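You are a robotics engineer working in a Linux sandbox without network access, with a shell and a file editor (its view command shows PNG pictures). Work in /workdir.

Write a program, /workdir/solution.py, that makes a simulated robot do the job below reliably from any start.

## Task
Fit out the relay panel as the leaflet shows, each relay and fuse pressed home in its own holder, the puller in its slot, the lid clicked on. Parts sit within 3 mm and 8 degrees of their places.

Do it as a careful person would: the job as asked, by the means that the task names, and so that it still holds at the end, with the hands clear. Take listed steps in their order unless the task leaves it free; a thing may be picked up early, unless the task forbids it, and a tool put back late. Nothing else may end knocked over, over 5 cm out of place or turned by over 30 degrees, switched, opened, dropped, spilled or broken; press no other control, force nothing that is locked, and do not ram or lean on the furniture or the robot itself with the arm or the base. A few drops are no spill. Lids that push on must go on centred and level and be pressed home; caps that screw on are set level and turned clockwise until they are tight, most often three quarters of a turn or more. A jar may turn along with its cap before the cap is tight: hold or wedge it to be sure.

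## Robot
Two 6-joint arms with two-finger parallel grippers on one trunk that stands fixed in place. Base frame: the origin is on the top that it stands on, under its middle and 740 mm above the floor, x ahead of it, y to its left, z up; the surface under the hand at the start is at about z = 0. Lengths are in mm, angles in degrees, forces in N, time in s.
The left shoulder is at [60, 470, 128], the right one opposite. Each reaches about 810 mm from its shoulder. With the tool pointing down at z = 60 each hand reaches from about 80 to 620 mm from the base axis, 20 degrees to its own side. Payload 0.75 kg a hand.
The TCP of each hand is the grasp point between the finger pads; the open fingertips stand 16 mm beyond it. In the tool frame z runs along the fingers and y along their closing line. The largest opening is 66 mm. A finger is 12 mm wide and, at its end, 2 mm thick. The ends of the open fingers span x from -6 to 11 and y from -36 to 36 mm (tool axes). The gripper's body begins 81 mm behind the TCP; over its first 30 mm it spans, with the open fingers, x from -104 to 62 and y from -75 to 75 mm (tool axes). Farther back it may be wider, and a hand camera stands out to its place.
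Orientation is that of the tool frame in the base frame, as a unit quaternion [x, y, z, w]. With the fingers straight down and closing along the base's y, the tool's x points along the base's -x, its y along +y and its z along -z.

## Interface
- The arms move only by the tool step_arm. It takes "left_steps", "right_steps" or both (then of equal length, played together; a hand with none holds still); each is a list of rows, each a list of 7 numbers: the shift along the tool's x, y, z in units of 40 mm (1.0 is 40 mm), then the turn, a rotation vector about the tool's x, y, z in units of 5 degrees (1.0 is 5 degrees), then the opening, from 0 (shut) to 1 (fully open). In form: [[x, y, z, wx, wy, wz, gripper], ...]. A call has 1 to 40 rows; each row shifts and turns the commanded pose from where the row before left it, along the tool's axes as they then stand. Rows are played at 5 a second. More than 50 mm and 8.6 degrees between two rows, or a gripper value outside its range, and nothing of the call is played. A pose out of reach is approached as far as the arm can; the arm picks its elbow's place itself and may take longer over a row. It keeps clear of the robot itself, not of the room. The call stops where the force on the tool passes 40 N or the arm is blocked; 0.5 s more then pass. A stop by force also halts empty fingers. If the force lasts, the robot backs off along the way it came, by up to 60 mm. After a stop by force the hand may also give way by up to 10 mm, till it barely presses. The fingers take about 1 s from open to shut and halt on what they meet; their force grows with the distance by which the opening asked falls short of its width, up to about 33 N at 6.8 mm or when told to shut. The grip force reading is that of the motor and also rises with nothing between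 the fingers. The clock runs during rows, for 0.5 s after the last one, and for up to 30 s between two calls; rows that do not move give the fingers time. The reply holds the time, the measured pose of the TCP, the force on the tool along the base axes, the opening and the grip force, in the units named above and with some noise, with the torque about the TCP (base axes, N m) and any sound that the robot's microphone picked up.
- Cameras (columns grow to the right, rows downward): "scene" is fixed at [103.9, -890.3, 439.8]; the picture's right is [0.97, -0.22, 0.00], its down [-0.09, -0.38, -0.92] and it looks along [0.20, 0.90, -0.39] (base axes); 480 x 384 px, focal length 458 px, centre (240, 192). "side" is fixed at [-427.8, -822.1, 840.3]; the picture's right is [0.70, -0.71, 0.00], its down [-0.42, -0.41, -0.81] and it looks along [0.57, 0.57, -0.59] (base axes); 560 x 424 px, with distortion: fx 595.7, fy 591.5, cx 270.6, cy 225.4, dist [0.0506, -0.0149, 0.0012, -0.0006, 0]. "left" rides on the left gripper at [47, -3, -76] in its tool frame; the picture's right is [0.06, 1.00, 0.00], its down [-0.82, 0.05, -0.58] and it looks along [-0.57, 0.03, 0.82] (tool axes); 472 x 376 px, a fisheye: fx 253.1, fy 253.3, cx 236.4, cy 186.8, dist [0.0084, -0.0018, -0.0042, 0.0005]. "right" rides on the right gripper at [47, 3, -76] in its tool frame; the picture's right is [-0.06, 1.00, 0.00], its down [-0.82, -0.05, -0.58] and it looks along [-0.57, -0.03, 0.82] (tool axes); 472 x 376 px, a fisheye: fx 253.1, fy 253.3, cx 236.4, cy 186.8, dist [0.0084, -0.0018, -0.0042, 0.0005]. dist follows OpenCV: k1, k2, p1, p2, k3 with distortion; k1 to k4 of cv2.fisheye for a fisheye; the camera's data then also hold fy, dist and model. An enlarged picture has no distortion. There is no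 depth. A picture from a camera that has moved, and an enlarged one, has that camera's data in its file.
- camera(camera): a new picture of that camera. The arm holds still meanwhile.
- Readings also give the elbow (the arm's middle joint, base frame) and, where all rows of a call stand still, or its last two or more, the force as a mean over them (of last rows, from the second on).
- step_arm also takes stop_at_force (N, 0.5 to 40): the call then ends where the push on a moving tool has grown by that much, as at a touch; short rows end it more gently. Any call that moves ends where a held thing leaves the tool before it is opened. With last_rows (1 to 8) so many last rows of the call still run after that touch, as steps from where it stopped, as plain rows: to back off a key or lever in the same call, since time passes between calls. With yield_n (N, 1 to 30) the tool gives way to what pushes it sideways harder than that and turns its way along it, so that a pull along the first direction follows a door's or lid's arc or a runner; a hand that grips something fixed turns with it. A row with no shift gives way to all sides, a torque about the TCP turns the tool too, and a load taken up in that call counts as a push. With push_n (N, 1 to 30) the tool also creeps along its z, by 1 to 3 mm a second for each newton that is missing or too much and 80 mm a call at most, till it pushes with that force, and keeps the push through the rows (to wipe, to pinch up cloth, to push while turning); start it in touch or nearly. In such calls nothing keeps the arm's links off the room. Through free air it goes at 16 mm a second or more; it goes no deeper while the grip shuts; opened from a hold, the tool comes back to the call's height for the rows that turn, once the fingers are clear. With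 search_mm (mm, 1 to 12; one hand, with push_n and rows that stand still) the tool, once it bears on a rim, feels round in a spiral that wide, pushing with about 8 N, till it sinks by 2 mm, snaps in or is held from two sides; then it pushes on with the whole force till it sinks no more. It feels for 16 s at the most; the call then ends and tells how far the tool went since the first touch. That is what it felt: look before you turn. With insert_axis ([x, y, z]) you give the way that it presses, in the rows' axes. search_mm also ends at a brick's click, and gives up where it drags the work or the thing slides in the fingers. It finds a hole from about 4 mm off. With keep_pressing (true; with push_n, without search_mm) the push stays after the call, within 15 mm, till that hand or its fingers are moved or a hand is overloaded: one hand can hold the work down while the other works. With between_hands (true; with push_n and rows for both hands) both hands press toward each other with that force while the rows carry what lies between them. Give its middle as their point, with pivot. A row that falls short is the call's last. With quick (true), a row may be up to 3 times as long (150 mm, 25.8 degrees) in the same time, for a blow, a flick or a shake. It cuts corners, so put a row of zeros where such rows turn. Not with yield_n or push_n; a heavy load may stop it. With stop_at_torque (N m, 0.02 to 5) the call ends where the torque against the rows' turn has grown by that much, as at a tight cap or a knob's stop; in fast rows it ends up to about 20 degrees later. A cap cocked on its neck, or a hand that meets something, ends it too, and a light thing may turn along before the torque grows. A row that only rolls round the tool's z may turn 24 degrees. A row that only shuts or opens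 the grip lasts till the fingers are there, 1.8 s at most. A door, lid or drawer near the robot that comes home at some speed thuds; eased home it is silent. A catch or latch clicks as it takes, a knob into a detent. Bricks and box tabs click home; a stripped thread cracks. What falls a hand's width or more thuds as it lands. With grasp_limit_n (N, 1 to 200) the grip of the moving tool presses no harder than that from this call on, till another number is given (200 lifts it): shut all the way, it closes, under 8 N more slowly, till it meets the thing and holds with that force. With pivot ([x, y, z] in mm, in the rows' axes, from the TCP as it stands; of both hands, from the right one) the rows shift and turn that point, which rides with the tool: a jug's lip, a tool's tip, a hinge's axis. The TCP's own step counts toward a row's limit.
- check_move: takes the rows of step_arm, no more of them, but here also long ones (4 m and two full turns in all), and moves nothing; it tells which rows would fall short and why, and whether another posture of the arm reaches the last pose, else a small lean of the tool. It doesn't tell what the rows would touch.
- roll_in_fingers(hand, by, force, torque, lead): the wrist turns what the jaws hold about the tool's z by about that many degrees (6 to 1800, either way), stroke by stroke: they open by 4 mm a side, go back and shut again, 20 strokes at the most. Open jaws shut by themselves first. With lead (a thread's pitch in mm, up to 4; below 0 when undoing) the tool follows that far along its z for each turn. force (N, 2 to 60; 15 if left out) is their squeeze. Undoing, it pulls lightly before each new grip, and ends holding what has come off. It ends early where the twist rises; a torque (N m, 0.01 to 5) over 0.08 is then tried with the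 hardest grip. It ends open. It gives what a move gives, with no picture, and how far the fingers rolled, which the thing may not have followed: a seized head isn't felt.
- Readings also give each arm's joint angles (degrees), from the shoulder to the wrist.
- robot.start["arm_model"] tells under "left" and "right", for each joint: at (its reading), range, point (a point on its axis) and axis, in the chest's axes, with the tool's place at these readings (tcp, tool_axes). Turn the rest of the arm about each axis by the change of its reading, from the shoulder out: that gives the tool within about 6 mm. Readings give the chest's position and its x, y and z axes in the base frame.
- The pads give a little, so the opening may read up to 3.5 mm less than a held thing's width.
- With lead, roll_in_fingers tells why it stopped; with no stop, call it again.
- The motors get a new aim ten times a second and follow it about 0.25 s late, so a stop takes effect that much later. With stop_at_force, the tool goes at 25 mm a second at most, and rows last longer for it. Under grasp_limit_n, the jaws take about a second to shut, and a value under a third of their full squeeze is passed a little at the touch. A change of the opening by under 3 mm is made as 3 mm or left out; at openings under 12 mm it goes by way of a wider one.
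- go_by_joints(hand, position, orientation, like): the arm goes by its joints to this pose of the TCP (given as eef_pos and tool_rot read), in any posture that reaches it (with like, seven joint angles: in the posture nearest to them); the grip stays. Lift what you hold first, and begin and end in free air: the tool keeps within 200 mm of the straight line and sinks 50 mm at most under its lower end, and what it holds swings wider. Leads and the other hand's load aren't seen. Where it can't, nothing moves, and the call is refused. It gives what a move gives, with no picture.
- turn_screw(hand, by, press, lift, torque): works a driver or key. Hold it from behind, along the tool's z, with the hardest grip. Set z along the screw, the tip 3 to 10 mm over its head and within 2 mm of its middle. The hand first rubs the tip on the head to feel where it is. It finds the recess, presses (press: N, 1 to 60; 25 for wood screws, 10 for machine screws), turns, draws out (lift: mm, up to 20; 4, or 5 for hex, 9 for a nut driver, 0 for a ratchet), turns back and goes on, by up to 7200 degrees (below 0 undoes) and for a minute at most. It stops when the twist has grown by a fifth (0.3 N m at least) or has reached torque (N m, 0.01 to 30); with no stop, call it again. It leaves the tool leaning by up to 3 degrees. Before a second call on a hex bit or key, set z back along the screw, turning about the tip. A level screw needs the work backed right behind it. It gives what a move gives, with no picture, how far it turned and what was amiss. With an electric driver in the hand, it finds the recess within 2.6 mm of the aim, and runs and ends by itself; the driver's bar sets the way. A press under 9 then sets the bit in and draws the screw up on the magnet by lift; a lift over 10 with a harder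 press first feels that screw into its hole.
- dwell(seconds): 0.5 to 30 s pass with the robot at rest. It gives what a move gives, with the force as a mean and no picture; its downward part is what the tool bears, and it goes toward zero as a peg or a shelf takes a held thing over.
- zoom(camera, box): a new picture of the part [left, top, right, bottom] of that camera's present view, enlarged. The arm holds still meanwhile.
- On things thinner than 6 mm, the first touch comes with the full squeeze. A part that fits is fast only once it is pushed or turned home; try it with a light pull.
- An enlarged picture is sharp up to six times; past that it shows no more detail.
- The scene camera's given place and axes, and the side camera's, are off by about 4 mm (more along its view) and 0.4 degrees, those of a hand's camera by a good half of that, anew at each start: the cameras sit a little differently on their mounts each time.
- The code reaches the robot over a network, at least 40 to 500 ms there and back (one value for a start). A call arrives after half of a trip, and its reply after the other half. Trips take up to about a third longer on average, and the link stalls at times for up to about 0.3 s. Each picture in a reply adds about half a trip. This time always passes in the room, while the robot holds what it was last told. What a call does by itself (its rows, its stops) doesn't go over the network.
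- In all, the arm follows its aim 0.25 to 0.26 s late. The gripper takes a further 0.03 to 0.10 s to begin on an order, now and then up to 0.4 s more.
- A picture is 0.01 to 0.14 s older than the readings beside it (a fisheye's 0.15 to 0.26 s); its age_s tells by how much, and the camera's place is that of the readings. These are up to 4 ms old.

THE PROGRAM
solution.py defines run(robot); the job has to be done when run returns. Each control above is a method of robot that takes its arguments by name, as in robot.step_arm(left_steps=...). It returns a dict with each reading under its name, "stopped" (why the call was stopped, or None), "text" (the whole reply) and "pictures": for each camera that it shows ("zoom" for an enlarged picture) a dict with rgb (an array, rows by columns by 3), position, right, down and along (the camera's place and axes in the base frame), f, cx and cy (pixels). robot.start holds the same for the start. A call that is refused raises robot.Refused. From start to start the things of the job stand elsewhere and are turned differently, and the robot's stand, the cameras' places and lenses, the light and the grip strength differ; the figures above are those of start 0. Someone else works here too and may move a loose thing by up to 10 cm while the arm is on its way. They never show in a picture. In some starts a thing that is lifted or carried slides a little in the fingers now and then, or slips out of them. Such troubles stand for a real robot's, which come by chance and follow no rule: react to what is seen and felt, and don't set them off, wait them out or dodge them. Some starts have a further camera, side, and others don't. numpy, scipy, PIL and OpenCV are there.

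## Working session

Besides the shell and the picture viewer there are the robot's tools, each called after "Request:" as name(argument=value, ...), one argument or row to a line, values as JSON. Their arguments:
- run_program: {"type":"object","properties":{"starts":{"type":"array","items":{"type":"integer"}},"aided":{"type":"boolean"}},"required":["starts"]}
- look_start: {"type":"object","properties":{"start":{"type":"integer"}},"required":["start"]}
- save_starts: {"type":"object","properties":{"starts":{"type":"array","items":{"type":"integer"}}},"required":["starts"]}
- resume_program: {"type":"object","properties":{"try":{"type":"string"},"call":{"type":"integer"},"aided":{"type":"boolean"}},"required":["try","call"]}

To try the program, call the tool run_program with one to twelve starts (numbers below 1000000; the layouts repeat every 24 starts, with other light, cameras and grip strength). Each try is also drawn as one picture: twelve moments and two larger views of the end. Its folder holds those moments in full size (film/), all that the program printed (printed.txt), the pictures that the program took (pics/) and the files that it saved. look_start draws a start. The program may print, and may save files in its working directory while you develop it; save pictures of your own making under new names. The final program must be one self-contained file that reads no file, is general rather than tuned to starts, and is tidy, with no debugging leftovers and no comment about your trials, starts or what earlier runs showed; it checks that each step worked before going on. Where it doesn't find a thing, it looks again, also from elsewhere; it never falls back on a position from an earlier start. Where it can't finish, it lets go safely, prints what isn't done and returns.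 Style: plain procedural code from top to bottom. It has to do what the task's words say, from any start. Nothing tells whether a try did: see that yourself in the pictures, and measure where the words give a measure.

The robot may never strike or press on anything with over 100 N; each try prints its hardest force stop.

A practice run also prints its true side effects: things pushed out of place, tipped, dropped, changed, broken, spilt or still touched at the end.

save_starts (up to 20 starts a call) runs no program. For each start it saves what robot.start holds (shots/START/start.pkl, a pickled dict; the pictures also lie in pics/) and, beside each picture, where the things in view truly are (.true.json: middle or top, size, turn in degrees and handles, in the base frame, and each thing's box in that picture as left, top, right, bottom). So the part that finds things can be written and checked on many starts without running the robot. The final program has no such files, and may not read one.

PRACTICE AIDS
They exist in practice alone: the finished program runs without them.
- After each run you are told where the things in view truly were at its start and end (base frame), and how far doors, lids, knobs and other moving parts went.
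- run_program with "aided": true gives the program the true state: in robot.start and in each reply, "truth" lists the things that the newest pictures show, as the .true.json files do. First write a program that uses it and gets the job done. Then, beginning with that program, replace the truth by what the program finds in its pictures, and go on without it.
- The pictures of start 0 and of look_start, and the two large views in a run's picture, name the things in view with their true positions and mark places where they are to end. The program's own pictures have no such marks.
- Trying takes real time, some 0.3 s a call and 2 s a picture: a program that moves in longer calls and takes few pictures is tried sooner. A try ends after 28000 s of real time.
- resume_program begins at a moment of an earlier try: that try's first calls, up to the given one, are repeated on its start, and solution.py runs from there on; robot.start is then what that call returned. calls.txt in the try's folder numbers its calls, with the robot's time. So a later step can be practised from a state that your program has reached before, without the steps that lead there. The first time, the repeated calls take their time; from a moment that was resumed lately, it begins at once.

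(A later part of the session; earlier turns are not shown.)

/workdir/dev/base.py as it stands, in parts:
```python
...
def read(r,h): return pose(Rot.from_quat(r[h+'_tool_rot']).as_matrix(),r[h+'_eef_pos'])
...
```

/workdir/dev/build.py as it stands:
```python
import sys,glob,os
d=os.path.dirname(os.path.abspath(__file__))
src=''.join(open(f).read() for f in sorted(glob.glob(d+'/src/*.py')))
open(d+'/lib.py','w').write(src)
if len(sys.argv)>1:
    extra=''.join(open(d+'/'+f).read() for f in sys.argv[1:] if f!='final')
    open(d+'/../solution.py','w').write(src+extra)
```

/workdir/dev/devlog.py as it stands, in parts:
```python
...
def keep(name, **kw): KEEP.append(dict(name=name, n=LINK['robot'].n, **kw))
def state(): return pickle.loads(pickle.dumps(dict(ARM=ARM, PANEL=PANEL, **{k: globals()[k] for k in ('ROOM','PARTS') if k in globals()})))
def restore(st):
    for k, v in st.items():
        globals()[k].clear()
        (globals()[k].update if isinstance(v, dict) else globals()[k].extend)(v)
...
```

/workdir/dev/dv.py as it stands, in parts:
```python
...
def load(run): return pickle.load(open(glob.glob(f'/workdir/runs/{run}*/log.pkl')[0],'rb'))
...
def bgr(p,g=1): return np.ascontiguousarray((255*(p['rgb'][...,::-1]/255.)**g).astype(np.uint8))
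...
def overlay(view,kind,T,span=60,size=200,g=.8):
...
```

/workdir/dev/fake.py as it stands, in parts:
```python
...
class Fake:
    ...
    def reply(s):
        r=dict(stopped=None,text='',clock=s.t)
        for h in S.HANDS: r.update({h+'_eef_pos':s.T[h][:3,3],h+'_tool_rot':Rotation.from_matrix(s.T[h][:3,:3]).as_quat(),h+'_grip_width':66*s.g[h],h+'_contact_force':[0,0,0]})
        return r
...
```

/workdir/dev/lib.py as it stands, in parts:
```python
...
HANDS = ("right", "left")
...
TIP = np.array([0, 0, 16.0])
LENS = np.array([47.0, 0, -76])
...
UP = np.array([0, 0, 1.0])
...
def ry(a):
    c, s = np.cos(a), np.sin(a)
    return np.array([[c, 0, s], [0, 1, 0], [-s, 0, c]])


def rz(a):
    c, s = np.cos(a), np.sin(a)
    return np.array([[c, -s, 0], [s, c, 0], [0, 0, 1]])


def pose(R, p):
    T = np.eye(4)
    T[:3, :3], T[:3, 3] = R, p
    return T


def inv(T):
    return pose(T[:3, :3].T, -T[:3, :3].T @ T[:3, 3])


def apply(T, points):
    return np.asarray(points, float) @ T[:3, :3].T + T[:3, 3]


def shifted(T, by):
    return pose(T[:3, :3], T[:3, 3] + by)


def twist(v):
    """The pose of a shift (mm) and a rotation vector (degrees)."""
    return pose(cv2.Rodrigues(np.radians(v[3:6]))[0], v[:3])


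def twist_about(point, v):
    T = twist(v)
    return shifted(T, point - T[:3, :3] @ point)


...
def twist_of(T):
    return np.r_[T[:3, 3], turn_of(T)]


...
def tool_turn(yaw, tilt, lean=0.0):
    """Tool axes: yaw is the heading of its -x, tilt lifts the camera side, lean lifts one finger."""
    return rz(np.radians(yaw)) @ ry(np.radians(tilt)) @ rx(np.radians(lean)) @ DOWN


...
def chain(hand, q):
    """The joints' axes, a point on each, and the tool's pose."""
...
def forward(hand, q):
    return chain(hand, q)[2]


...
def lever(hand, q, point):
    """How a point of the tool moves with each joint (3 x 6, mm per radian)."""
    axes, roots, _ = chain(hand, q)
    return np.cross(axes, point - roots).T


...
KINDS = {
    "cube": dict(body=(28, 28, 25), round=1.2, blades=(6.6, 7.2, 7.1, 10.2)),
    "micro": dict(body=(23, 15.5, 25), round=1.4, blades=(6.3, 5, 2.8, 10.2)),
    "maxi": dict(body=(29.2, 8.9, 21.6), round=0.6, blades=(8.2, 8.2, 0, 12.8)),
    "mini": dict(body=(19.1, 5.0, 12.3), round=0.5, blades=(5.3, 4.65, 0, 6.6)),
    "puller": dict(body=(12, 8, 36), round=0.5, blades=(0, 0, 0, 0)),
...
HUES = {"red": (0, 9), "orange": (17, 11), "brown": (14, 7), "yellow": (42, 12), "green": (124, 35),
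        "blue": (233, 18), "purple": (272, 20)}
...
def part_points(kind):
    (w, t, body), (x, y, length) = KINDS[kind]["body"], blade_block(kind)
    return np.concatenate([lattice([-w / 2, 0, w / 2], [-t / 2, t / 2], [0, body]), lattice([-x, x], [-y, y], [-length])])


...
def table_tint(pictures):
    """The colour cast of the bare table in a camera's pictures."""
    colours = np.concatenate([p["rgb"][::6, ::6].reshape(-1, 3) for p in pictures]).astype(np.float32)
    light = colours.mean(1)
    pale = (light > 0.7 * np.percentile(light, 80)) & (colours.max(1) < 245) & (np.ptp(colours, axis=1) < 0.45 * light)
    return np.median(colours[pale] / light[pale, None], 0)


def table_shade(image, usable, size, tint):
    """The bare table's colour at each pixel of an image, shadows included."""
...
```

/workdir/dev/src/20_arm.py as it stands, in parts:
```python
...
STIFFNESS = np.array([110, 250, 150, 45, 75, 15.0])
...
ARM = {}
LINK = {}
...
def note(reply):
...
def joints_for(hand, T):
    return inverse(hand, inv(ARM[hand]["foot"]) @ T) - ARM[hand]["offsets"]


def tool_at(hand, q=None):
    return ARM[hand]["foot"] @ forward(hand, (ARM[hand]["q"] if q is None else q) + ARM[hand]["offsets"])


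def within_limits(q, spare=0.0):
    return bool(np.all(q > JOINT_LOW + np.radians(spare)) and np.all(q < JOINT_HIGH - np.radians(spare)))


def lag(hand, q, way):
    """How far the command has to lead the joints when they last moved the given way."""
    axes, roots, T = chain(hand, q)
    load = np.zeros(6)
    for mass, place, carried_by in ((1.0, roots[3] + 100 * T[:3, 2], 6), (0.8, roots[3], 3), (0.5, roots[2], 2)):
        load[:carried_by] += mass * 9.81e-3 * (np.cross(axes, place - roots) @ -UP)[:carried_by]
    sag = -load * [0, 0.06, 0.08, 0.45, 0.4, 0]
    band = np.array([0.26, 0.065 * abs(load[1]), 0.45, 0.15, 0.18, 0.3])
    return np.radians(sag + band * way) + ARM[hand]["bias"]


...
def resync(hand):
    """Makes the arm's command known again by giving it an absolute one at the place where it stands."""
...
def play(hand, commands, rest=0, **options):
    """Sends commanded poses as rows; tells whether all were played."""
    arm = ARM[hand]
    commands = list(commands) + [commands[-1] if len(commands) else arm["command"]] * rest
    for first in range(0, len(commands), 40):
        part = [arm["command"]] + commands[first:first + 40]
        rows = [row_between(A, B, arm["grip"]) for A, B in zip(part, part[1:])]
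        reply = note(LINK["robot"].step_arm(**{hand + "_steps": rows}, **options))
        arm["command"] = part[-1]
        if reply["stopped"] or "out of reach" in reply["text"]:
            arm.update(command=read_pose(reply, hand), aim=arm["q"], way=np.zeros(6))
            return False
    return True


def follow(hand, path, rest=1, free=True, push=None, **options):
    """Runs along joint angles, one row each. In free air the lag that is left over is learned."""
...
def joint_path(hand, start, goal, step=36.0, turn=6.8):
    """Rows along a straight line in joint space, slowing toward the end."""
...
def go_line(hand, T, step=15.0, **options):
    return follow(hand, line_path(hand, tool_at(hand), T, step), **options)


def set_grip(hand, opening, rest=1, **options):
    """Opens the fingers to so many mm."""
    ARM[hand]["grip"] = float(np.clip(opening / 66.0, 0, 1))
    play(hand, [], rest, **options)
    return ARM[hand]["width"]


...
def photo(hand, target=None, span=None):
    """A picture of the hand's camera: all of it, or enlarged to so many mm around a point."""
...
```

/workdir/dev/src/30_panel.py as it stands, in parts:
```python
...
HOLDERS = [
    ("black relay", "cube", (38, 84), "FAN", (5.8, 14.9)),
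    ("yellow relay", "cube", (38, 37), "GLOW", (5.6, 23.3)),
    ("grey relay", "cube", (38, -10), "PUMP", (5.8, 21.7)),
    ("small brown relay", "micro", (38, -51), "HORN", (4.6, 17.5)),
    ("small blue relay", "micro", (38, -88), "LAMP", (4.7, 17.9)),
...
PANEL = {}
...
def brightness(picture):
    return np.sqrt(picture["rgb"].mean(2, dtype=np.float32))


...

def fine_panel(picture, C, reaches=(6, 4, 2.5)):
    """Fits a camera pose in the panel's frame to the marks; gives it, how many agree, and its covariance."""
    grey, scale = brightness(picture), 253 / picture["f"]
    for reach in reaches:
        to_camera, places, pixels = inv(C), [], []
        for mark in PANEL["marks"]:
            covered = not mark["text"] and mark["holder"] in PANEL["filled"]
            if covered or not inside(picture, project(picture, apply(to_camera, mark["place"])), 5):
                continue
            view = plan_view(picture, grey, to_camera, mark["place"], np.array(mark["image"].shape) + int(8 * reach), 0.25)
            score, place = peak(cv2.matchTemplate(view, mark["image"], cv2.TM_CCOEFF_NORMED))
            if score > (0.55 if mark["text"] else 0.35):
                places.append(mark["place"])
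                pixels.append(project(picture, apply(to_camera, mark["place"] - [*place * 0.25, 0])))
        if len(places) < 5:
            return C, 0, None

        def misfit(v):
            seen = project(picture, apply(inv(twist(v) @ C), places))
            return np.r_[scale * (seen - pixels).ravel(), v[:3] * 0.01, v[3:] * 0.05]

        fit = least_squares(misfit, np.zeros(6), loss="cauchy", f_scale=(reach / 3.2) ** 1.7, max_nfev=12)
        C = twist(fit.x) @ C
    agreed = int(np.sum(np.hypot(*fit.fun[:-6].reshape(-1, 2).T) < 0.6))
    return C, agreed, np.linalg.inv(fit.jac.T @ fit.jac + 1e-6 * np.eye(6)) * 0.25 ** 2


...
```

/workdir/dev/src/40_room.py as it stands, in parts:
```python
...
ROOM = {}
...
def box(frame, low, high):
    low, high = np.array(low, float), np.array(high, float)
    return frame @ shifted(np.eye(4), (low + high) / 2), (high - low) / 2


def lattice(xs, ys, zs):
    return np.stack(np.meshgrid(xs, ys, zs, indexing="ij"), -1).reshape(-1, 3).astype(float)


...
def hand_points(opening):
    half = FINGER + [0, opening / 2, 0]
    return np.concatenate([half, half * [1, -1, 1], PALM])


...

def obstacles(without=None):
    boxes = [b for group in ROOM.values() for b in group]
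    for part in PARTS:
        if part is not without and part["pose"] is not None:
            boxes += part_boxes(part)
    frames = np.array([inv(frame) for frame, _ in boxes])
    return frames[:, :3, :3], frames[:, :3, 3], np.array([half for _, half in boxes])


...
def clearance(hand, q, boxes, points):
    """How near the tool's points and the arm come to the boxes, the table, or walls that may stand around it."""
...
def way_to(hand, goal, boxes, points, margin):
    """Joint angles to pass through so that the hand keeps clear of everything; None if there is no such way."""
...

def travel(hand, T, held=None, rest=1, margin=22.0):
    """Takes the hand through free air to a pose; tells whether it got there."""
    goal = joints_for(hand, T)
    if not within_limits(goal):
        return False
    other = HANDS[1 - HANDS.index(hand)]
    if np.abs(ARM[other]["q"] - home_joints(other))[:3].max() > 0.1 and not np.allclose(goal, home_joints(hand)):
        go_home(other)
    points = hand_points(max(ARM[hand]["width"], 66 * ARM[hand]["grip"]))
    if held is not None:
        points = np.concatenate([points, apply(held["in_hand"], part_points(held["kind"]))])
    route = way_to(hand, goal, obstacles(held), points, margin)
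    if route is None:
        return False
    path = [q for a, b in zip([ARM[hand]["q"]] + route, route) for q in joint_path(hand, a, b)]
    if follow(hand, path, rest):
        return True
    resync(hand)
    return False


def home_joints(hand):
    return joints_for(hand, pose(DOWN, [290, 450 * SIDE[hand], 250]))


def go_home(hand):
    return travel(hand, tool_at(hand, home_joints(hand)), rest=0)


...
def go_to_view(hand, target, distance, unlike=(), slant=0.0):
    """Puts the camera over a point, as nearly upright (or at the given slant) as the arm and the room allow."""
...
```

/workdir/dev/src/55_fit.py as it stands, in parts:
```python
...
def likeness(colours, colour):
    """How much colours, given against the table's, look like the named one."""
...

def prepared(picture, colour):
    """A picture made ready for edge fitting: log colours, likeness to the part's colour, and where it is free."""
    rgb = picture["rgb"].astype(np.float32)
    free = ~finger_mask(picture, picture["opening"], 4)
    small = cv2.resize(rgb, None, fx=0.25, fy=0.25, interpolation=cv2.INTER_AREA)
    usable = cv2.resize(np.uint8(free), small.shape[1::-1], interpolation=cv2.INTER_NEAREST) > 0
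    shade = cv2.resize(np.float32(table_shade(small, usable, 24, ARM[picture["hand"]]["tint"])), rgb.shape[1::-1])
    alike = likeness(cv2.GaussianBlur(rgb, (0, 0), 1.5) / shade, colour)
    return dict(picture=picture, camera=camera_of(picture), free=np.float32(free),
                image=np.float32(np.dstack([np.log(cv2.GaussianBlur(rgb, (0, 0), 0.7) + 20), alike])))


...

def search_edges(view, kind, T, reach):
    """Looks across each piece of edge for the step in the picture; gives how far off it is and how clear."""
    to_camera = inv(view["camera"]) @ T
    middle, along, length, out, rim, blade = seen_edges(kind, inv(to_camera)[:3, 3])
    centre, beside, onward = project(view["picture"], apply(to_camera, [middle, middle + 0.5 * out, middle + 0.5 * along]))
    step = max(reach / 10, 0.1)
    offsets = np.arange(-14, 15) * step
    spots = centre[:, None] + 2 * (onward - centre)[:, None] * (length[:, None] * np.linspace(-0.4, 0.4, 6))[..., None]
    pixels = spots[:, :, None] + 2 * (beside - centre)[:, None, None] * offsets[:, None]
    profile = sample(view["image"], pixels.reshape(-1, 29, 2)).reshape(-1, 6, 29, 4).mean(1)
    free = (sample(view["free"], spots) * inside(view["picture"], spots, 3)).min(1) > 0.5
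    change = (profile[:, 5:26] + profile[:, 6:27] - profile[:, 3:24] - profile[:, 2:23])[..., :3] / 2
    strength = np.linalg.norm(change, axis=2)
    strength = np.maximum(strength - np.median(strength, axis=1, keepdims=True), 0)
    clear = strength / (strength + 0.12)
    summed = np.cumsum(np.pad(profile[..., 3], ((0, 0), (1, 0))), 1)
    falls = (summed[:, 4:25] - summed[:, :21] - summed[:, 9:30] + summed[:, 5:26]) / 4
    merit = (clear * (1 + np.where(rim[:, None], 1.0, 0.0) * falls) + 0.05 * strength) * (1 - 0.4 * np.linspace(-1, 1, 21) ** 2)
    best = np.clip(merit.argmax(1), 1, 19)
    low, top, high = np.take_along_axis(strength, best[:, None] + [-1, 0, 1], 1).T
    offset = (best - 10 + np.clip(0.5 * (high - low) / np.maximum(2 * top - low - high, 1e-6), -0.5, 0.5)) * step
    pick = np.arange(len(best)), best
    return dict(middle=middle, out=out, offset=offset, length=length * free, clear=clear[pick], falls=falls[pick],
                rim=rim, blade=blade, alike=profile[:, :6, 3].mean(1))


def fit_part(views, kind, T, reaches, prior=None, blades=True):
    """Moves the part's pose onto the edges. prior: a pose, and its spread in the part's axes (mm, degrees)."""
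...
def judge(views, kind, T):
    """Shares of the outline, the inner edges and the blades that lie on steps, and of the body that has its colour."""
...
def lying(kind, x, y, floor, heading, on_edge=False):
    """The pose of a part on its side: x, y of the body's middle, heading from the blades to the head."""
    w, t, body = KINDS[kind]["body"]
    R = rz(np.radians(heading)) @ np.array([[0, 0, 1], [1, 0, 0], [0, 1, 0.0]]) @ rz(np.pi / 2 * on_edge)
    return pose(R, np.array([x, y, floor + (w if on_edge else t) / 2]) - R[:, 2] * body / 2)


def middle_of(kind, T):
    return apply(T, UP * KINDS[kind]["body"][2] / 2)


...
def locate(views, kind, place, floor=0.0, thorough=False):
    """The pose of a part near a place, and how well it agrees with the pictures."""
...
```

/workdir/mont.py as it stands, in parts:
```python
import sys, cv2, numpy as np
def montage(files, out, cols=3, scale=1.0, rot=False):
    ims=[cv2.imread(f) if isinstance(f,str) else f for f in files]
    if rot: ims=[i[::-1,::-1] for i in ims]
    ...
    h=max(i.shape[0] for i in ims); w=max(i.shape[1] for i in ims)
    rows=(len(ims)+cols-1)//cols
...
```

Request:
resume_program(
  try="012_start0",
  call=136,
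)

```text
start 0: the program ran to its end; ended at 494 s after 180 calls; force stops 0; side effects: none; picture: runs/017_start0/film.png
truly, at the start (base frame, mm): fuse puller middle [253.0, 169.0, 22.0], turned -90.0 degrees; black relay middle [113.0, -308.0, 14.0], turned 94.0 degrees; yellow relay middle [329.0, -166.0, 20.0], turned -77.0 degrees; grey relay middle [150.0, 24.0, 14.0], turned 129.0 degrees; small brown relay middle [443.0, -183.0, 8.0], turned -4.0 degrees; small blue relay middle [378.0, -448.0, 8.0], turned -29.0 degrees; large blue fuse middle [412.0, -346.0, 4.0], turned -99.0 degrees; large orange fuse middle [163.0, -374.0, 4.0], turned -78.0 degrees; large red fuse middle [375.0, -227.0, 4.0], turned 143.0 degrees; large green fuse middle [399.0, -100.0, 4.0], turned -52.0 degrees; small orange fuse middle [279.0, 383.0, 3.0], turned -108.0 degrees; small red fuse middle [122.0, 339.0, 3.0], turned -132.0 degrees; small blue fuse middle [420.0, 13.0, 3.0], turned 62.0 degrees; small yellow fuse middle [107.0, 131.0, 3.0], turned 59.0 degrees; small red fuse middle [172.0, -122.0, 3.0], turned -139.0 degrees; small green fuse middle [454.0, -97.0, 3.0], turned 70.0 degrees
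truly, at the end (base frame, mm): fuse puller middle [253.0, 169.0, 22.0], turned -90.0 degrees; black relay middle [113.0, -308.0, 14.0], turned 94.0 degrees; yellow relay middle [329.0, -166.0, 20.0], turned -77.0 degrees; grey relay middle [150.0, 24.0, 14.0], turned 129.0 degrees; small brown relay middle [443.0, -183.0, 8.0], turned -4.0 degrees; small blue relay middle [378.0, -448.0, 8.0], turned -29.0 degrees; large blue fuse middle [412.0, -346.0, 4.0], turned -99.0 degrees; large orange fuse middle [163.0, -374.0, 4.0], turned -78.0 degrees; large red fuse middle [375.0, -227.0, 4.0], turned 143.0 degrees; large green fuse middle [399.0, -100.0, 4.0], turned -52.0 degrees; small orange fuse middle [279.0, 383.0, 3.0], turned -108.0 degrees; small red fuse middle [122.0, 339.0, 3.0], turned -132.0 degrees; small blue fuse middle [420.0, 13.0, 3.0], turned 62.0 degrees; small yellow fuse middle [107.0, 131.0, 3.0], turned 59.0 degrees; small red fuse middle [172.0, -122.0, 3.0], turned -139.0 degrees; small green fuse middle [454.0, -97.0, 3.0], turned 70.0 degrees
step 0 mean [-0.08 -0.03 -0.2 ] jit [0.07 0.06 0.08 0.02 0.04 0.01]
step 0.01 mean [-0.02 -0.01 -0.1 ] jit [0.05 0.03 0.03 0.02 0.01 0.02]
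step 0.1 mean [-0.03 -0.04 -0.08] jit [0.08 0.1  0.08 0.05 0.06 0.02]
step 0.3 mean [-0.03 -0.08 -0.33] jit [0.1  0.17 0.31 0.05 0.04 0.06]
step 1 mean [ 0.01  0.03 -0.74] jit [0.17 0.2  0.39 0.06 0.04 0.06]
step 3 mean [ 0.01 -0.03 -2.98] jit [0.17 0.28 0.27 0.04 0.04 0.08]
10x0.1 mean [-0.06 -0.19 -1.4 ] jit [0.25 0.4  0.63 0.1  0.07 0.06]
norest mean [ 0.05  0.11 -0.93] jit [0.27 0.19 0.36 0.04 0.05 0.07]
stopf mean [ 0.03  0.01 -0.87] jit [0.18 0.27 0.31 0.04 0.03 0.06]
yield mean [ 0.    0.02 -1.08] jit [0.21 0.23 0.23 0.05 0.03 0.04]
roll mean [-0.14 -0.17 -0.16] jit [0.14 0.24 0.24 0.04 0.04 0.05]
updown mean [0.04 0.11 0.29] jit [0.12 0.23 0.49 0.07 0.1  0.08]
updownslow mean [0.01 0.24 0.1 ] jit [0.31 0.42 0.71 0.06 0.04 0.07]
joints mean [ 0.04 -0.1  -0.54] jit [0.16 0.21 0.39 0.04 0.07 0.05]
calls 180 clock 493.5 real 246 cpu 1
```

```bash
cd /workdir/dev && python3 - <<'E'
from dv import *
np.set_printoptions(precision=1)
D=load('017_start0')
for k in D['keep']:
    X=np.array(k['X']); 
    if k['name'] in('step 0','step 0.3','step 1','step 3','10x0.1','norest','updown','roll','joints'):
        print(k['name']); print((X[:,:3]-np.array(D['keep'][0]['X'][0][:3])).T)
E
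```

```text
step 0
[[ 0.  -0.1 -0.1 -0.2 -0.3 -0.3 -0.3 -0.4 -0.8 -0.9 -0.9 -1.  -1.1 -1.1]
 [ 0.  -0.1  0.  -0.1 -0.1 -0.2 -0.2 -0.2 -0.4 -0.4 -0.4 -0.5 -0.4 -0.4]
 [ 0.  -0.3 -0.8 -1.  -1.2 -1.4 -1.6 -1.8 -1.9 -2.  -2.2 -2.4 -2.4 -2.6]]
step 0.3
[[-1.9 -1.9 -2.1 -2.5 -2.6 -2.6 -2.6 -2.6 -2.6 -2.6 -2.6 -2.4 -2.4 -2.3]
 [-1.2 -1.1 -1.1 -1.9 -1.9 -1.9 -2.  -2.  -1.8 -1.9 -1.9 -1.9 -2.  -2.3]
 [-5.3 -5.7 -6.1 -7.6 -7.7 -7.7 -7.9 -7.9 -7.8 -8.  -8.1 -8.3 -8.5 -9.6]]
step 1
[[ -2.7  -2.7  -2.5  -2.5  -2.1  -1.8  -1.9  -1.9  -1.9  -1.9  -2.1  -1.9  -2.   -2.6]
 [ -2.8  -2.6  -2.3  -2.4  -2.1  -1.7  -1.7  -1.6  -1.7  -1.4  -1.9  -1.7  -2.   -2.4]
 [-10.3 -10.3 -10.2 -10.4 -10.7 -12.1 -12.9 -13.9 -14.1 -15.6 -16.3 -17.8 -18.8 -19.9]]
step 3
[[ -2.   -2.1  -2.   -1.6  -1.7  -2.   -2.   -2.2  -1.8  -1.9]
 [ -1.8  -2.1  -1.8  -1.6  -1.3  -1.6  -2.3  -1.7  -1.7  -2.1]
 [-21.9 -24.9 -28.3 -31.7 -34.4 -37.6 -39.8 -42.5 -45.8 -48.7]]
10x0.1
[[ -2.1  -2.1  -1.8  -1.9  -2.4  -2.2  -2.3  -2.3  -2.8  -2.3  -3.   -2.8]
 [ -1.5  -1.2  -0.7  -1.1  -1.8  -1.6  -2.1  -2.3  -2.7  -2.4  -3.9  -3.6]
 [  5.2   4.5   3.2   1.8  -0.3  -0.7  -2.5  -3.2  -5.2  -6.7 -10.1 -10.2]]
norest
[[ -2.9  -2.4  -2.   -2.2  -2.6  -2.4  -2.5  -2.5  -2.6  -2.2  -1.6  -2.3]
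 [ -3.7  -3.1  -2.9  -2.8  -2.7  -3.1  -2.9  -3.   -2.9  -2.5  -2.3  -2.5]
 [-10.3 -10.9 -11.8 -11.9 -12.6 -13.8 -14.8 -15.  -16.5 -18.3 -19.7 -20.5]]
roll
[[-1.  -1.  -1.1 -1.2 -1.9 -2.  -2.1 -2.2 -2.2 -2.3]
 [ 0.  -0.1 -0.1 -0.2 -1.3 -1.4 -1.4 -1.4 -1.4 -1.5]
 [ 7.7  7.6  7.5  7.4  6.3  6.3  6.2  6.2  6.2  6.3]]
updown
[[-1.7 -1.6 -1.6 -1.4 -1.6 -1.3 -1.3 -1.1 -1.3 -1.2 -1.4 -1.3]
 [-0.8 -0.1 -0.2 -0.4 -0.5  0.  -0.3  0.1  0.4  0.2  0.1  0.4]
 [ 9.2 10.3 10.6 10.1 10.1 11.1 10.4 11.3 12.  11.6 11.2 12.4]]
joints
[[ 1.8  2.1  2.4  2.   2.3  2.3  2.2  2.1  2.3  2.1  2.3  2.2]
 [ 0.9  0.5  0.8  0.2  0.4  0.4 -0.2  0.   0.1  0.  -0.1 -0.2]
 [ 2.8  1.9  2.   0.7  0.6  0.5 -0.9 -1.1 -1.3 -1.4 -2.7 -3.1]]
```

```bash
cd /workdir/dev && python3 - <<'E'
p='src/20_arm.py'; s=open(p).read()
s=s.replace("band = np.array([0.26, 0.065 * abs(load[1]), 0.45, 0.15, 0.18, 0.3])","band = np.array([0.24, 0.065 * abs(load[1]), 0.42, 0.12, 0.13, 0.22])")
s=s.replace('''def set_grip(''','''def come_down(hand, T, run_up=9.0, **options):
    """Lowers the tool to a pose. Each joint arrives from the same side every time, so that its lag repeats."""
    path = [joints_for(hand, shifted(T, UP * run_up * share)) for share in (1, 1, 0.7, 0.4, 0.15, 0)]
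    travelled = path[-1] - path[0] + 5e-4
    swing = path[0] - np.sign(travelled) * np.maximum(np.radians(0.35) - np.abs(travelled), 0)
    return follow(hand, [swing, swing] + path, **options)


def miss(hand, T, point=TIP):
    return apply(tool_at(hand), point) - apply(T, point)


def settle(hand, T, within, point=TIP, run_up=9.0):
    """Comes down to a pose again and again, till a point of the tool stands over its place."""
    for _ in range(4):
        if not come_down(hand, T, run_up):
            return False
        if np.linalg.norm(miss(hand, T, point) * [1, 1, 0.4]) < within:
            break
    return np.linalg.norm(miss(hand, T, point)) < 3.0


def pressing(hand, q, point, force):
    """The lead of the joints that makes a point of the tool press straight down with a force."""
    return lever(hand, q, apply(forward(hand, q), point)).T @ (-UP * force) / 1000 / STIFFNESS


def set_grip(''')
s=s.replace('''        if reply["stopped"] or "out of reach" in reply["text"]:
''','''        if reply["stopped"] or "out of reach" in reply["text"]:
''')
open(p,'w').write(s)

p='src/30_panel.py'; s=open(p).read()
s=s.replace('def fine_panel(picture, C, reaches=(6, 4, 2.5)):','def fine_panel(picture, C, reaches=(6, 4, 2.5), spread=(25, 5), least=5):')
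s=s.replace('''    grey, scale = brightness(picture), 253 / picture["f"]
''','''    grey, scale, first = brightness(picture), 253 / picture["f"], C
''')
s=s.replace("if len(places) < 5:\n            return C, 0, None","if len(places) < least:\n            return first, 0, None")
s=s.replace("return np.r_[scale * (seen - pixels).ravel(), v[:3] * 0.01, v[3:] * 0.05]","return np.r_[scale * (seen - pixels).ravel(), 0.25 * twist_of(twist(v) @ C @ inv(first)) / np.repeat(spread, 3)]")
open(p,'w').write(s)

p='src/40_room.py'; s=open(p).read()
s=s.replace('''def obstacles(without=None):
    boxes = [b for group in ROOM.values() for b in group]
''','''def arm_boxes(hand, q):
    _, roots, _ = chain(hand, q + ARM[hand]["offsets"])
    T, boxes = tool_at(hand, q), []
    for low, high in zip(roots[1:3], roots[2:4]):
        axes = np.linalg.svd([high - low])[2].T
        boxes.append((pose(axes, (low + high) / 2), np.array([175, 40, 40.0])))
    return boxes + [box(T, (-27, -45, -79), (28, 45, 16)), box(T, (-30, -75, -135), (30, 75, -79)),
                    box(T, (-111, -25, -135), (62, 25, -70)), box(T, (-45, -45, -235), (45, 45, -135))]


def obstacles(without=None, more=()):
    boxes = [b for group in ROOM.values() for b in group] + list(more)
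''')
a=s.index('def travel('); b=s.index('def home_joints')
s=s[:a]+'''def other_than(hand):
    return HANDS[1 - HANDS.index(hand)]


def travel(hand, T, held=None, rest=1, margin=22.0, beside=False):
    """Takes the hand through free air to a pose, beside the other arm or with that one sent home first."""
    goal, other = joints_for(hand, T), other_than(hand)
    if not within_limits(goal):
        return False
    if not beside and np.abs(ARM[other]["q"] - home_joints(other))[:3].max() > 0.1:
        go_home(other)
    points = hand_points(max(ARM[hand]["width"], 66 * ARM[hand]["grip"]))
    if held is not None:
        points = np.concatenate([points, apply(held["in_hand"], part_points(held["kind"]))])
    route = way_to(hand, goal, obstacles(held, arm_boxes(other, ARM[other]["q"])), points, margin)
    if route is None:
        return False
    path = [q for a, b in zip([ARM[hand]["q"]] + route, route) for q in joint_path(hand, a, b)]
    if follow(hand, path, rest):
        return True
    resync(hand)
    return False


'''+s[b:]
s=s.replace("return travel(hand, tool_at(hand, home_joints(hand)), rest=0)","return travel(hand, tool_at(hand, home_joints(hand)), rest=0, beside=True)")
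open(p,'w').write(s)

p='src/55_fit.py'; s=open(p).read()
s=s.replace('''def search_edges(''','''def behind_fingers(points, eye, opening):
    """Which points, given in a tool's frame, that tool's fingers hide from the eye."""
    rays = (eye - points) / np.linalg.norm(eye - points, axis=1)[:, None]
    x, y, z = (points[:, None] + rays[:, None] * np.r_[0:8, 8:40:2, 40:70:4][:, None]).transpose(2, 0, 1)
    back, out = 16 - z, np.abs(y) - opening / 2
    return ((back > -1) & (x > -2.8 - 0.38 * back) & (x < 9.2 + 0.21 * back)
            & (out > 0.05 * back - 0.2) & (out < 3 + 0.35 * back)).any(1)


def search_edges(''')
s=s.replace('''    change = (profile''','''    if "holder" in view:
        to_tool = inv(view["holder"])
        free &= ~behind_fingers(apply(to_tool @ T, middle), apply(to_tool, view["camera"][:3, 3]), view["opening"])
    change = (profile''')
open(p,'w').write(s)
E
cat > src/70_insert.py <<'E'

# ---------------------------------------------------------------- setting a part into its holder


def holder_pose(index, half_turns=0):
    _, kind, place, _, _ = HOLDERS[index]
    return PANEL["pose"] @ pose(rz(np.pi * (half_turns + 0.5 * (kind in ("cube", "maxi", "puller")))), [*place, 0])


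def watch(hand, target, working):
    """Puts the hand's camera where it sees aslant under the other hand, which is to take the working poses."""
    other, points, choices = other_than(hand), hand_points(66), []
    boxes = obstacles(more=[b for T in working for b in arm_boxes(other, joints_for(other, T))])
    leaning = np.arctan2(*-working[0][1::-1, 2])
    for bearing in np.radians(np.arange(0, 360, 15)):
        off = np.degrees(np.arccos(np.cos(bearing - leaning)))
        for rise, distance in lattice([28, 36, 46], [190, 240, 300], [0])[:, :2] if off > 70 else []:
            ray = rz(bearing) @ ry(-np.radians(rise))[:, 0]
            for yaw, tilt in lattice(np.degrees(bearing) + np.array([0, 150, 180, 210]), [-25, -10, 50], [0])[:, :2]:
                T = pose(tool_turn(yaw, tilt), 0)
                T[:3, 3] = target + ray * distance - T[:3, :3] @ LENS
                seen = apply(inv(T @ ARM[hand]["mount"]), target)
                q = joints_for(hand, T)
                if abs(seen[0]) < 0.55 * seen[2] and -0.6 * seen[2] < seen[1] < 0.5 * seen[2] and within_limits(q, 2):
                    cost = 0.4 * abs(off - 125) + 0.6 * rise + 0.12 * distance + 0.1 * np.degrees(np.abs(q - ARM[hand]["q"])).max()
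                    choices.append((cost, len(choices), T, q))
    around = target + lattice([-16, 16], [-16, 16], [-20, 20])
    for _, _, T, q in sorted(choices)[:200]:
        if (not behind_fingers(apply(inv(T), around), LENS, 66).any() and clearance(hand, q, boxes, points) > 30
                and travel(hand, T, rest=2, beside=True)):
            return True
    return False


def view_on_panel(hand, target, span, colour):
    """A close view whose camera is placed by the panel's marks around the target."""
    picture = photo(hand, target, span)
    view = prepared(picture, colour, on_table=False)
    C = fine_panel(picture, inv(PANEL["pose"]) @ view["camera"], (2.5, 1.5), (0.6, 0.05), 3)[0]
    return dict(view, camera=PANEL["pose"] @ C)


def inspect(hand, part, watched):
    """Measures how the part sits in the hand; gives how well that agrees, and the error of the hand's reckoned pose."""
    kind = part["kind"]
    target = middle_of(kind, tool_at(hand) @ part["in_hand"])
    views = [view_on_panel(h, target, span, part["colour"]) for h, span in ((hand, 100), (other_than(hand), 90))[:1 + watched]]
    tool = views[0]["camera"] @ inv(ARM[hand]["mount"])
    views[0]["free"][:] = 1
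    for view in views:
        view.update(holder=tool, opening=ARM[hand]["width"])
    along_fingers = np.abs(part["in_hand"][1, :3])
    spread = np.r_[2.0 - 1.3 * along_fingers, 0.8 + 4 * along_fingers]
    poses = []
    for pitch in (0, 4, -4, 8, -8, 14, -14):
        start = tool @ twist_about(PAD, [0, 0, 0, 0, pitch, 0]) @ part["in_hand"]
        poses.append(fit_part(views, kind, start, (3, 2, 1.5, 1, 0.7), (start, spread)))
    merits = [judge(views, kind, T) @ [1, 0.3, 0.5, 0] for T in poses]
    part["in_hand"] = inv(tool) @ poses[int(np.argmax(merits))]
    keep('inspect', pics=[v["picture"] for v in views], cams=[v["camera"] for v in views], tool=tool, T=tool @ part["in_hand"], start=tool @ twist_about(PAD, [0, 0, 0, 0, 14, 0]) @ inv(tool) @ start, kind=kind, col=part["colour"], opening=ARM[hand]["width"], merits=merits)
    return max(merits), tool @ inv(tool_at(hand))


PAD = np.array([3.2, 0, 12.5])
E
python3 - <<'E'
p='/workdir/dev/src/55_fit.py'; s=open(p).read()
s=s.replace('def prepared(picture, colour):','def prepared(picture, colour, on_table=True):')
s=s.replace('''    small = cv2.resize(rgb, None, fx=0.25, fy=0.25, interpolation=cv2.INTER_AREA)
    usable = cv2.resize(np.uint8(free), small.shape[1::-1], interpolation=cv2.INTER_NEAREST) > 0
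    shade = cv2.resize(np.float32(table_shade(small, usable, 24, ARM[picture["hand"]]["tint"])), rgb.shape[1::-1])
    alike = likeness(cv2.GaussianBlur(rgb, (0, 0), 1.5) / shade, colour)
''','''    tint = ARM[picture["hand"]]["tint"]
    if on_table:
        small = cv2.resize(rgb, None, fx=0.25, fy=0.25, interpolation=cv2.INTER_AREA)
        usable = cv2.resize(np.uint8(free), small.shape[1::-1], interpolation=cv2.INTER_NEAREST) > 0
        shade = cv2.resize(np.float32(table_shade(small, usable, 24, tint)), rgb.shape[1::-1])
    else:
        shade = 150 * tint
    alike = likeness(cv2.GaussianBlur(rgb, (0, 0), 1.5) / shade, colour) * (on_table or colour in HUES)
''')
open(p,'w').write(s)
E
cat > e10.py <<'E'
def heading(T): return np.degrees(np.arctan2(T[1,2],T[0,2]))
def look(hand,kind,col,c,n=2):
    rays=[];views=[]
    for k in range(n):
        ray=go_to_view(hand,c,205,rays,25*k); rays.append(ray); views.append(prepared(photo(hand,c,90),col))
    T,J,gap=locate(views,kind,c); m=middle_of(kind,T); edge=abs(T[2,0])>.7
    T=lying(kind,m[0],m[1],0,heading(T),edge)
    return fit_part(views,kind,T,(1.5,1),(T,[3,.3,3,.1,5,.1] if not edge else [.3,3,3,5,.1,.1]))
def pick(hand,kind,P,R,G,zp):
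    w,t,body=KINDS[kind]['body']
    T=pose(R,apply(P,[0,0,zp])-R@G)
    T=shifted(T,UP*max(0,-.3-apply(T,[[8.2,0,16],[-1.8,0,16]])[:,2].min()))
    set_grip(hand,w+10); assert travel(hand,shifted(T,UP*(t+25))); settle(hand,shifted(T,UP*(t+3)),.8)
    go_line(hand,T,5,free=False); e=miss(hand,T)
    set_grip(hand,0); H=inv(tool_at(hand))@P; H[1,3]=.5
    go_line(hand,shifted(T,UP*30),10,rest=0)
    return H
def do(name,index,c,theta=52):
    hand='right'; kind=HOLDERS[index][1]; col=name.split()[-2]; c=np.array(c)+[7.8,0,0]; w,t,body=KINDS[kind]['body']; robot=LINK['robot']
    set_grip(hand,66); P=look(hand,kind,col,c); edge=abs(P[2,0])>.7
    S=lying(kind,170,-200,0,-40,edge)
    y=min((0,180),key=lambda y:max(abs(joints_for(hand,pose(tool_turn(heading(X)+y,0),middle_of(kind,X)))[5]) for X in (P,S)))
    H=pick(hand,kind,P,tool_turn(heading(P)+y,0),np.array([3.2,0,11]),body/2)
    T=S@inv(H); assert travel(hand,shifted(T,UP*30)); come_down(hand,shifted(T,UP*-.5),15,free=False); S=tool_at(hand)@H; set_grip(hand,w+10); go_line(hand,shifted(T,UP*40))
    P=look(hand,kind,col,middle_of(kind,S))
    H=pick(hand,kind,P,tool_turn(heading(P)+180,-theta),PAD,{'mini':7.5,'maxi':12,'micro':12,'cube':12}[kind])
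    part=dict(kind=kind,colour=col,in_hand=H,pose=None)
    G=max([holder_pose(index,k) for k in (0,1)],key=lambda g:-(g@inv(H))[:2,2]@[.5,-1])
    L=KINDS[kind]['blades'][3]; T=G@inv(H)
    assert travel(hand,shifted(T,UP*(L+35)),part); come_down(hand,shifted(T,UP*(L+14)),rest=2)
    R=tool_turn(-90,20 if index==0 else 0); c0=np.array([-1.8 if index==0 else 3.2,0,16]); TP=pose(R,G[:3,3]+UP*body-R@c0)
    ok=watch('left',G[:3,3]+UP*25,[shifted(T,UP*(L+14)),shifted(TP,UP*10)])
    def spy(): keep('s',pic=photo('left',G[:3,3]+UP*15,70))
    for attempt in range(4):
        m,E=inspect(hand,part,ok); print(name,ok,round(m,2),twist_of(inv(H)@part['in_hand']),apply(E,G[:3,3])-G[:3,3]); H=part['in_hand']; tip=apply(H,[0,0,-L]); T=inv(E)@G@inv(H)
        settle(hand,shifted(T,UP*(L+5.5)),.6,tip); e0=miss(hand,T,tip); settle(hand,shifted(T,UP*(L+1.3)),.4,tip); e1=miss(hand,T,tip)
        follow(hand,[joints_for(hand,shifted(T,UP*(L-d))) for d in (0,1,2,3)],free=False); e=miss(hand,T,tip); print('  ',e0,e1,e,ARM[hand]['force'])
        if e[2]<L-1.5: break
        spy(); go_line(hand,shifted(T,UP*(L+14)),rest=2)
    else: return
    for h in np.arange(L-5,-3,-2.5):
        follow(hand,[joints_for(hand,shifted(T,UP*h))],free=False); print('   h',round(h,1),miss(hand,T,tip),ARM[hand]['force'],LINK['heard'])
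    spy(); follow(hand,[ARM[hand]['q']],free=False); set_grip(hand,w+7); go_line(hand,shifted(T,UP*35)); spy(); set_grip(hand,0)
    T=TP; go_line(hand,shifted(T,UP*25)); settle(hand,shifted(T,UP*10),.8,c0)
    go_line(hand,shifted(T,UP*2),3,free=False); q=joints_for(hand,T)
    for F in (0,5,10,15,20,25,30):
        follow(hand,[q],rest=2,free=False,push=pressing(hand,q,c0,F)); print('   F',F,miss(hand,T,c0),ARM[hand]['force'],LINK['heard'],[l for l in robot.last['text'].split('\n') if 'sound' in l or 'click' in l])
        if LINK['heard']: break
    LINK['heard']=0; go_line(hand,shifted(T,UP*35)); spy()
    ROOM[name]=[box(G,(-w/2,-t/2,0),(w/2,t/2,body))]; PANEL['filled'][index]=1
def main(robot):
    LINK.update(robot=robot,heard=0); restore(pickle.load(open('/workdir/dev/st.pkl','rb'))[0]); note(robot.start)
    for h in HANDS: resync(h)
    for h in HANDS: ARM[h]['tint']=table_tint([photo(h)])
    del ROOM['all']; ROOM['panel']=[box(PANEL['pose'],(-65,-112,-34),(65,112,3.5)),box(np.eye(4),(240,-420,0),(350,-190,16)),box(np.eye(4),(240,140,0),(350,350,40))]
    do('small red fuse',13,(172,-122,3))
    do('large red fuse',7,(375,-227,4))
    do('black relay',0,(113,-308,14))
    do('small blue relay',4,(378,-448,8))
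    keep('state',st=state())
E
python3 build.py devlog.py e10.py; cd /workdir; python3 -c "import solution"
```

```text
(no output)
```

Request:
resume_program(
  try="012_start0",
  call=136,
)

```text
start 0: the program ran to its end; ended at 771 s after 282 calls; force stops 1, the hardest at 41 N; side effects: none; picture: runs/018_start0/film.png
truly, at the start (base frame, mm): fuse puller middle [253.0, 169.0, 22.0], turned -90.0 degrees; black relay middle [113.0, -308.0, 14.0], turned 94.0 degrees; yellow relay middle [329.0, -166.0, 20.0], turned -77.0 degrees; grey relay middle [150.0, 24.0, 14.0], turned 129.0 degrees; small brown relay middle [443.0, -183.0, 8.0], turned -4.0 degrees; small blue relay middle [378.0, -448.0, 8.0], turned -29.0 degrees; large blue fuse middle [412.0, -346.0, 4.0], turned -99.0 degrees; large orange fuse middle [163.0, -374.0, 4.0], turned -78.0 degrees; large red fuse middle [375.0, -227.0, 4.0], turned 143.0 degrees; large green fuse middle [399.0, -100.0, 4.0], turned -52.0 degrees; small orange fuse middle [279.0, 383.0, 3.0], turned -108.0 degrees; small red fuse middle [122.0, 339.0, 3.0], turned -132.0 degrees; small blue fuse middle [420.0, 13.0, 3.0], turned 62.0 degrees; small yellow fuse middle [107.0, 131.0, 3.0], turned 59.0 degrees; small red fuse middle [172.0, -122.0, 3.0], turned -139.0 degrees; small green fuse middle [454.0, -97.0, 3.0], turned 70.0 degrees
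truly, at the end (base frame, mm): fuse puller middle [253.0, 169.0, 22.0], turned -90.0 degrees; black relay middle [333.0, 54.0, 42.0], turned -90.0 degrees; yellow relay middle [329.0, -166.0, 20.0], turned -77.0 degrees; grey relay middle [150.0, 24.0, 14.0], turned 129.0 degrees; small brown relay middle [443.0, -183.0, 8.0], turned -4.0 degrees; small blue relay middle [332.0, -126.0, 47.0], turned 176.0 degrees; large blue fuse middle [412.0, -346.0, 4.0], turned -99.0 degrees; large orange fuse middle [163.0, -374.0, 4.0], turned -78.0 degrees; large red fuse middle [290.0, -43.0, 45.0], turned -90.0 degrees; large green fuse middle [399.0, -100.0, 4.0], turned -52.0 degrees; small orange fuse middle [279.0, 383.0, 3.0], turned -108.0 degrees; small red fuse middle [122.0, 339.0, 3.0], turned -132.0 degrees; small blue fuse middle [420.0, 13.0, 3.0], turned 62.0 degrees; small yellow fuse middle [107.0, 131.0, 3.0], turned 59.0 degrees; small red fuse middle [255.0, -46.0, 40.0], turned -180.0 degrees; small green fuse middle [454.0, -97.0, 3.0], turned 70.0 degrees
3.   18.64] 0 []
   F 25 [-1.53 -4.95 -7.92] [ 1.06  4.37 23.34] 0 []
   F 30 [-1.43 -5.06 -8.02] [ 1.25  2.74 30.81] 0 []
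large red fuse True 0.91 [-0.41 -0.43 -2.74  0.47  0.05  0.24] [-0.14 -0.33  0.18]
   [-1.77  0.32 18.87] [ 1.04 -0.27 13.47] [ 0.62 -0.26 13.47] [7.1 4.5 9.9]
large red fuse True 0.86 [-0.43  0.7  -2.79  0.65 -0.02  0.2 ] [-0.13 -0.4   0.12]
   [ 1.75 -1.02 17.44] [ 0.16 -0.79 14.67] [-0.52  0.77 10.76] [4.3 2.6 4.6]
   h 7.8 [-0.63  0.77 10.79] [ 1.1 -0.1  7.1] 0
   h 5.3 [-0.63  0.85 10.79] [3.3 1.7 9.4] 0
   h 2.8 [-0.7   0.92 10.72] [ 4.6  1.  12.6] 0
   h 0.3 [-0.7   0.98 10.75] [ 4.9  3.  16. ] 0
   h -2.2 [-0.67  1.33 10.65] [ 4.9  2.1 17.3] 0
   F 0 [ 5.12  0.99 10.41] [ 0.43 -2.44 14.02] 0 []
   F 5 [ 5.44  1.01 10.33] [ 1.43 -0.54 20.77] 0 []
   F 10 [ 5.25  1.   10.32] [-0.21 -3.72 23.52] 0 []
   F 15 [ 5.15  0.9  10.32] [ 1.01 -1.48 30.21] 0 []
   F 20 [ 5.46  0.9  10.12] [ 2.39  1.08 38.08] 0 []
   F 25 [ 5.16  1.32 11.15] [ 3.11  1.08 40.1 ] 0 []
   F 30 [ 5.23  0.44 10.46] [ 1.69 -1.55 34.61] 0 []
black relay True 0.88 [ 0.96  1.01  1.41  0.01 -0.14 -0.21] [0. 0. 0.]
   [ 0.16  0.37 15.58] [ 0.99 -0.22  9.96] [ 1.4  -1.99  7.58] [-3.  -5.8  3.3]
   h 5.2 [ 1.47 -1.47  7.21] [-1.9 -3.4  3.7] 0
   h 2.7 [ 1.51 -1.24  7.23] [-3.7 -7.9  7.5] 0
   h 0.2 [ 1.49 -1.22  7.02] [-1.7 -7.1  9. ] 0
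   h -2.3 [ 1.63 -1.3   6.28] [ -5.  -11.4  11.7] 0
   F 0 [0.77 1.45 5.78] [-0.42  0.06  5.61] 0 []
   F 5 [0.99 0.84 4.37] [ 2.1   2.8  10.84] 0 []
   F 10 [ 0.4  -1.3   0.43] [ 1.58  2.47 14.66] 0 []
   F 15 [ 0.55 -0.43 -0.3 ] [ 3.6   6.46 19.38] 0 []
   F 20 [ 0.59 -0.39 -0.36] [ 1.33  4.34 22.33] 0 []
   F 25 [ 0.59 -0.39 -0.46] [ 1.64  5.59 27.33] 0 []
   F 30 [ 0.69 -0.19 -0.66] [ 4.58 10.6  31.08] 0 []
small blue relay True 0.54 [-0.56  1.   -0.53  3.23 -0.12 -0.02] [-0.18  0.13  0.13]
   [ 0.33  2.52 17.18] [-0.04 -1.08 11.17] [0.45 0.85 8.14] [0.8 0.5 1.7]
   h 5.2 [0.47 1.72 7.64] [-1.5 -2.7  7.3] 0
   h 2.7 [0.84 2.26 7.55] [-0.6 -3.9  9.1] 0
   h 0.2 [0.87 2.3  7.55] [-4.3 -8.3 12.4] 0
   h -2.3 [1.04 2.61 7.74] [ -5.5 -10.5  17.8] 0
   F 0 [-1.29  0.11  0.93] [0.47 0.76 1.75] 0 []
   F 5 [-2.66 -1.23 -4.42] [1.22 0.97 3.39] 0 []
   F 10 [-2.78 -1.13 -4.72] [0.77 1.05 9.24] 0 []
   F 15 [-2.88 -0.28 -5.2 ] [ 1.41  2.08 15.19] 0 []
   F 20 [-3.06  0.98 -5.85] [ 2.39  4.   17.87] 0 []
   F 25 [-2.96  0.88 -5.95] [ 1.73  3.71 22.34] 0 []
   F 30 [-3.25  1.42 -6.43] [ 5.21  7.78 25.96] 0 []
calls 282 clock 770.9 real 654 cpu 7
```

```bash
cd /workdir/dev && head -8 ../runs/018_start0/printed.txt | cut -c1-140; cat > t9.py <<'E'
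from dv import *
import sys
D=load(sys.argv[1]); restore([k for k in D['keep'] if k['name']=='state'][-1]['st'])
W=set()
for l in D['log']:
    for x in l['r'].get('text','').split('\n'):
        if not x.startswith(('left','right','chest','clock','hardest','stops so')): W.add(x[:120])
print([w for w in W if not w.startswith(('pic','zoom'))][:8])
ims=[]
for k in D['keep']:
    if k['name']=='inspect':
        for p,C in zip(k['pics'],k['cams']): ims.append(overlay(dict(picture=p,camera=C),k['kind'],k['T'],40 if k['kind']=='mini' else 64,260,.6))
    if k['name']=='s': ims.append(cv2.resize(bgr(k['pic'],.6),(260,260),interpolation=cv2.INTER_AREA))
n=6; ims+=[ims[0]*0]*(-len(ims)%n)
cv2.imwrite('/tmp/a.png',np.vstack([np.hstack(ims[i:i+n]) for i in range(0,len(ims),n)]))
E
python3 t9.py 018
```

```text
small red fuse True 0.73 [-0.01  2.62 -1.05 12.8   0.06  0.03] [-0.42  0.28  0.04]
   [ 0.13 -0.38 11.43] [-0.82  0.87  7.08] [-1.56  1.16  4.91] [0.5 1.7 2. ]
   h 1.6 [-1.26  1.82  4.28] [-0.2  0.5  3.2] 0
   h -0.9 [-0.89  2.68  4.26] [-0.6 -1.6  6.7] 0
   F 0 [ 0.82 -0.38  0.17] [-0.04  0.89  1.83] 0 []
   F 5 [-1.67 -4.67 -7.13] [-0.51 -0.27  2.21] 0 []
   F 10 [-1.57 -4.81 -7.46] [-0.72 -1.56  7.92] 0 []
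   F 15 [-1.57 -4.77 -7.63] [-0.38  1.15 15.14] 0 []
['stopped in row 3 (right hand): the force on the tool passed its limit at 41 N (the readings are from after the stop); th', '4.78 times; it has an f, cx and cy of its own', '3.20 times; it has an f, cx and cy of its own', '4.30 times; it has an f, cx and cy of its own', '4.25 times; it has an f, cx and cy of its own', '6.02 times; it has an f, cx and cy of its own', '1.52 times; it has an f, cx and cy of its own', '3.18 times; it has an f, cx and cy of its own']
```

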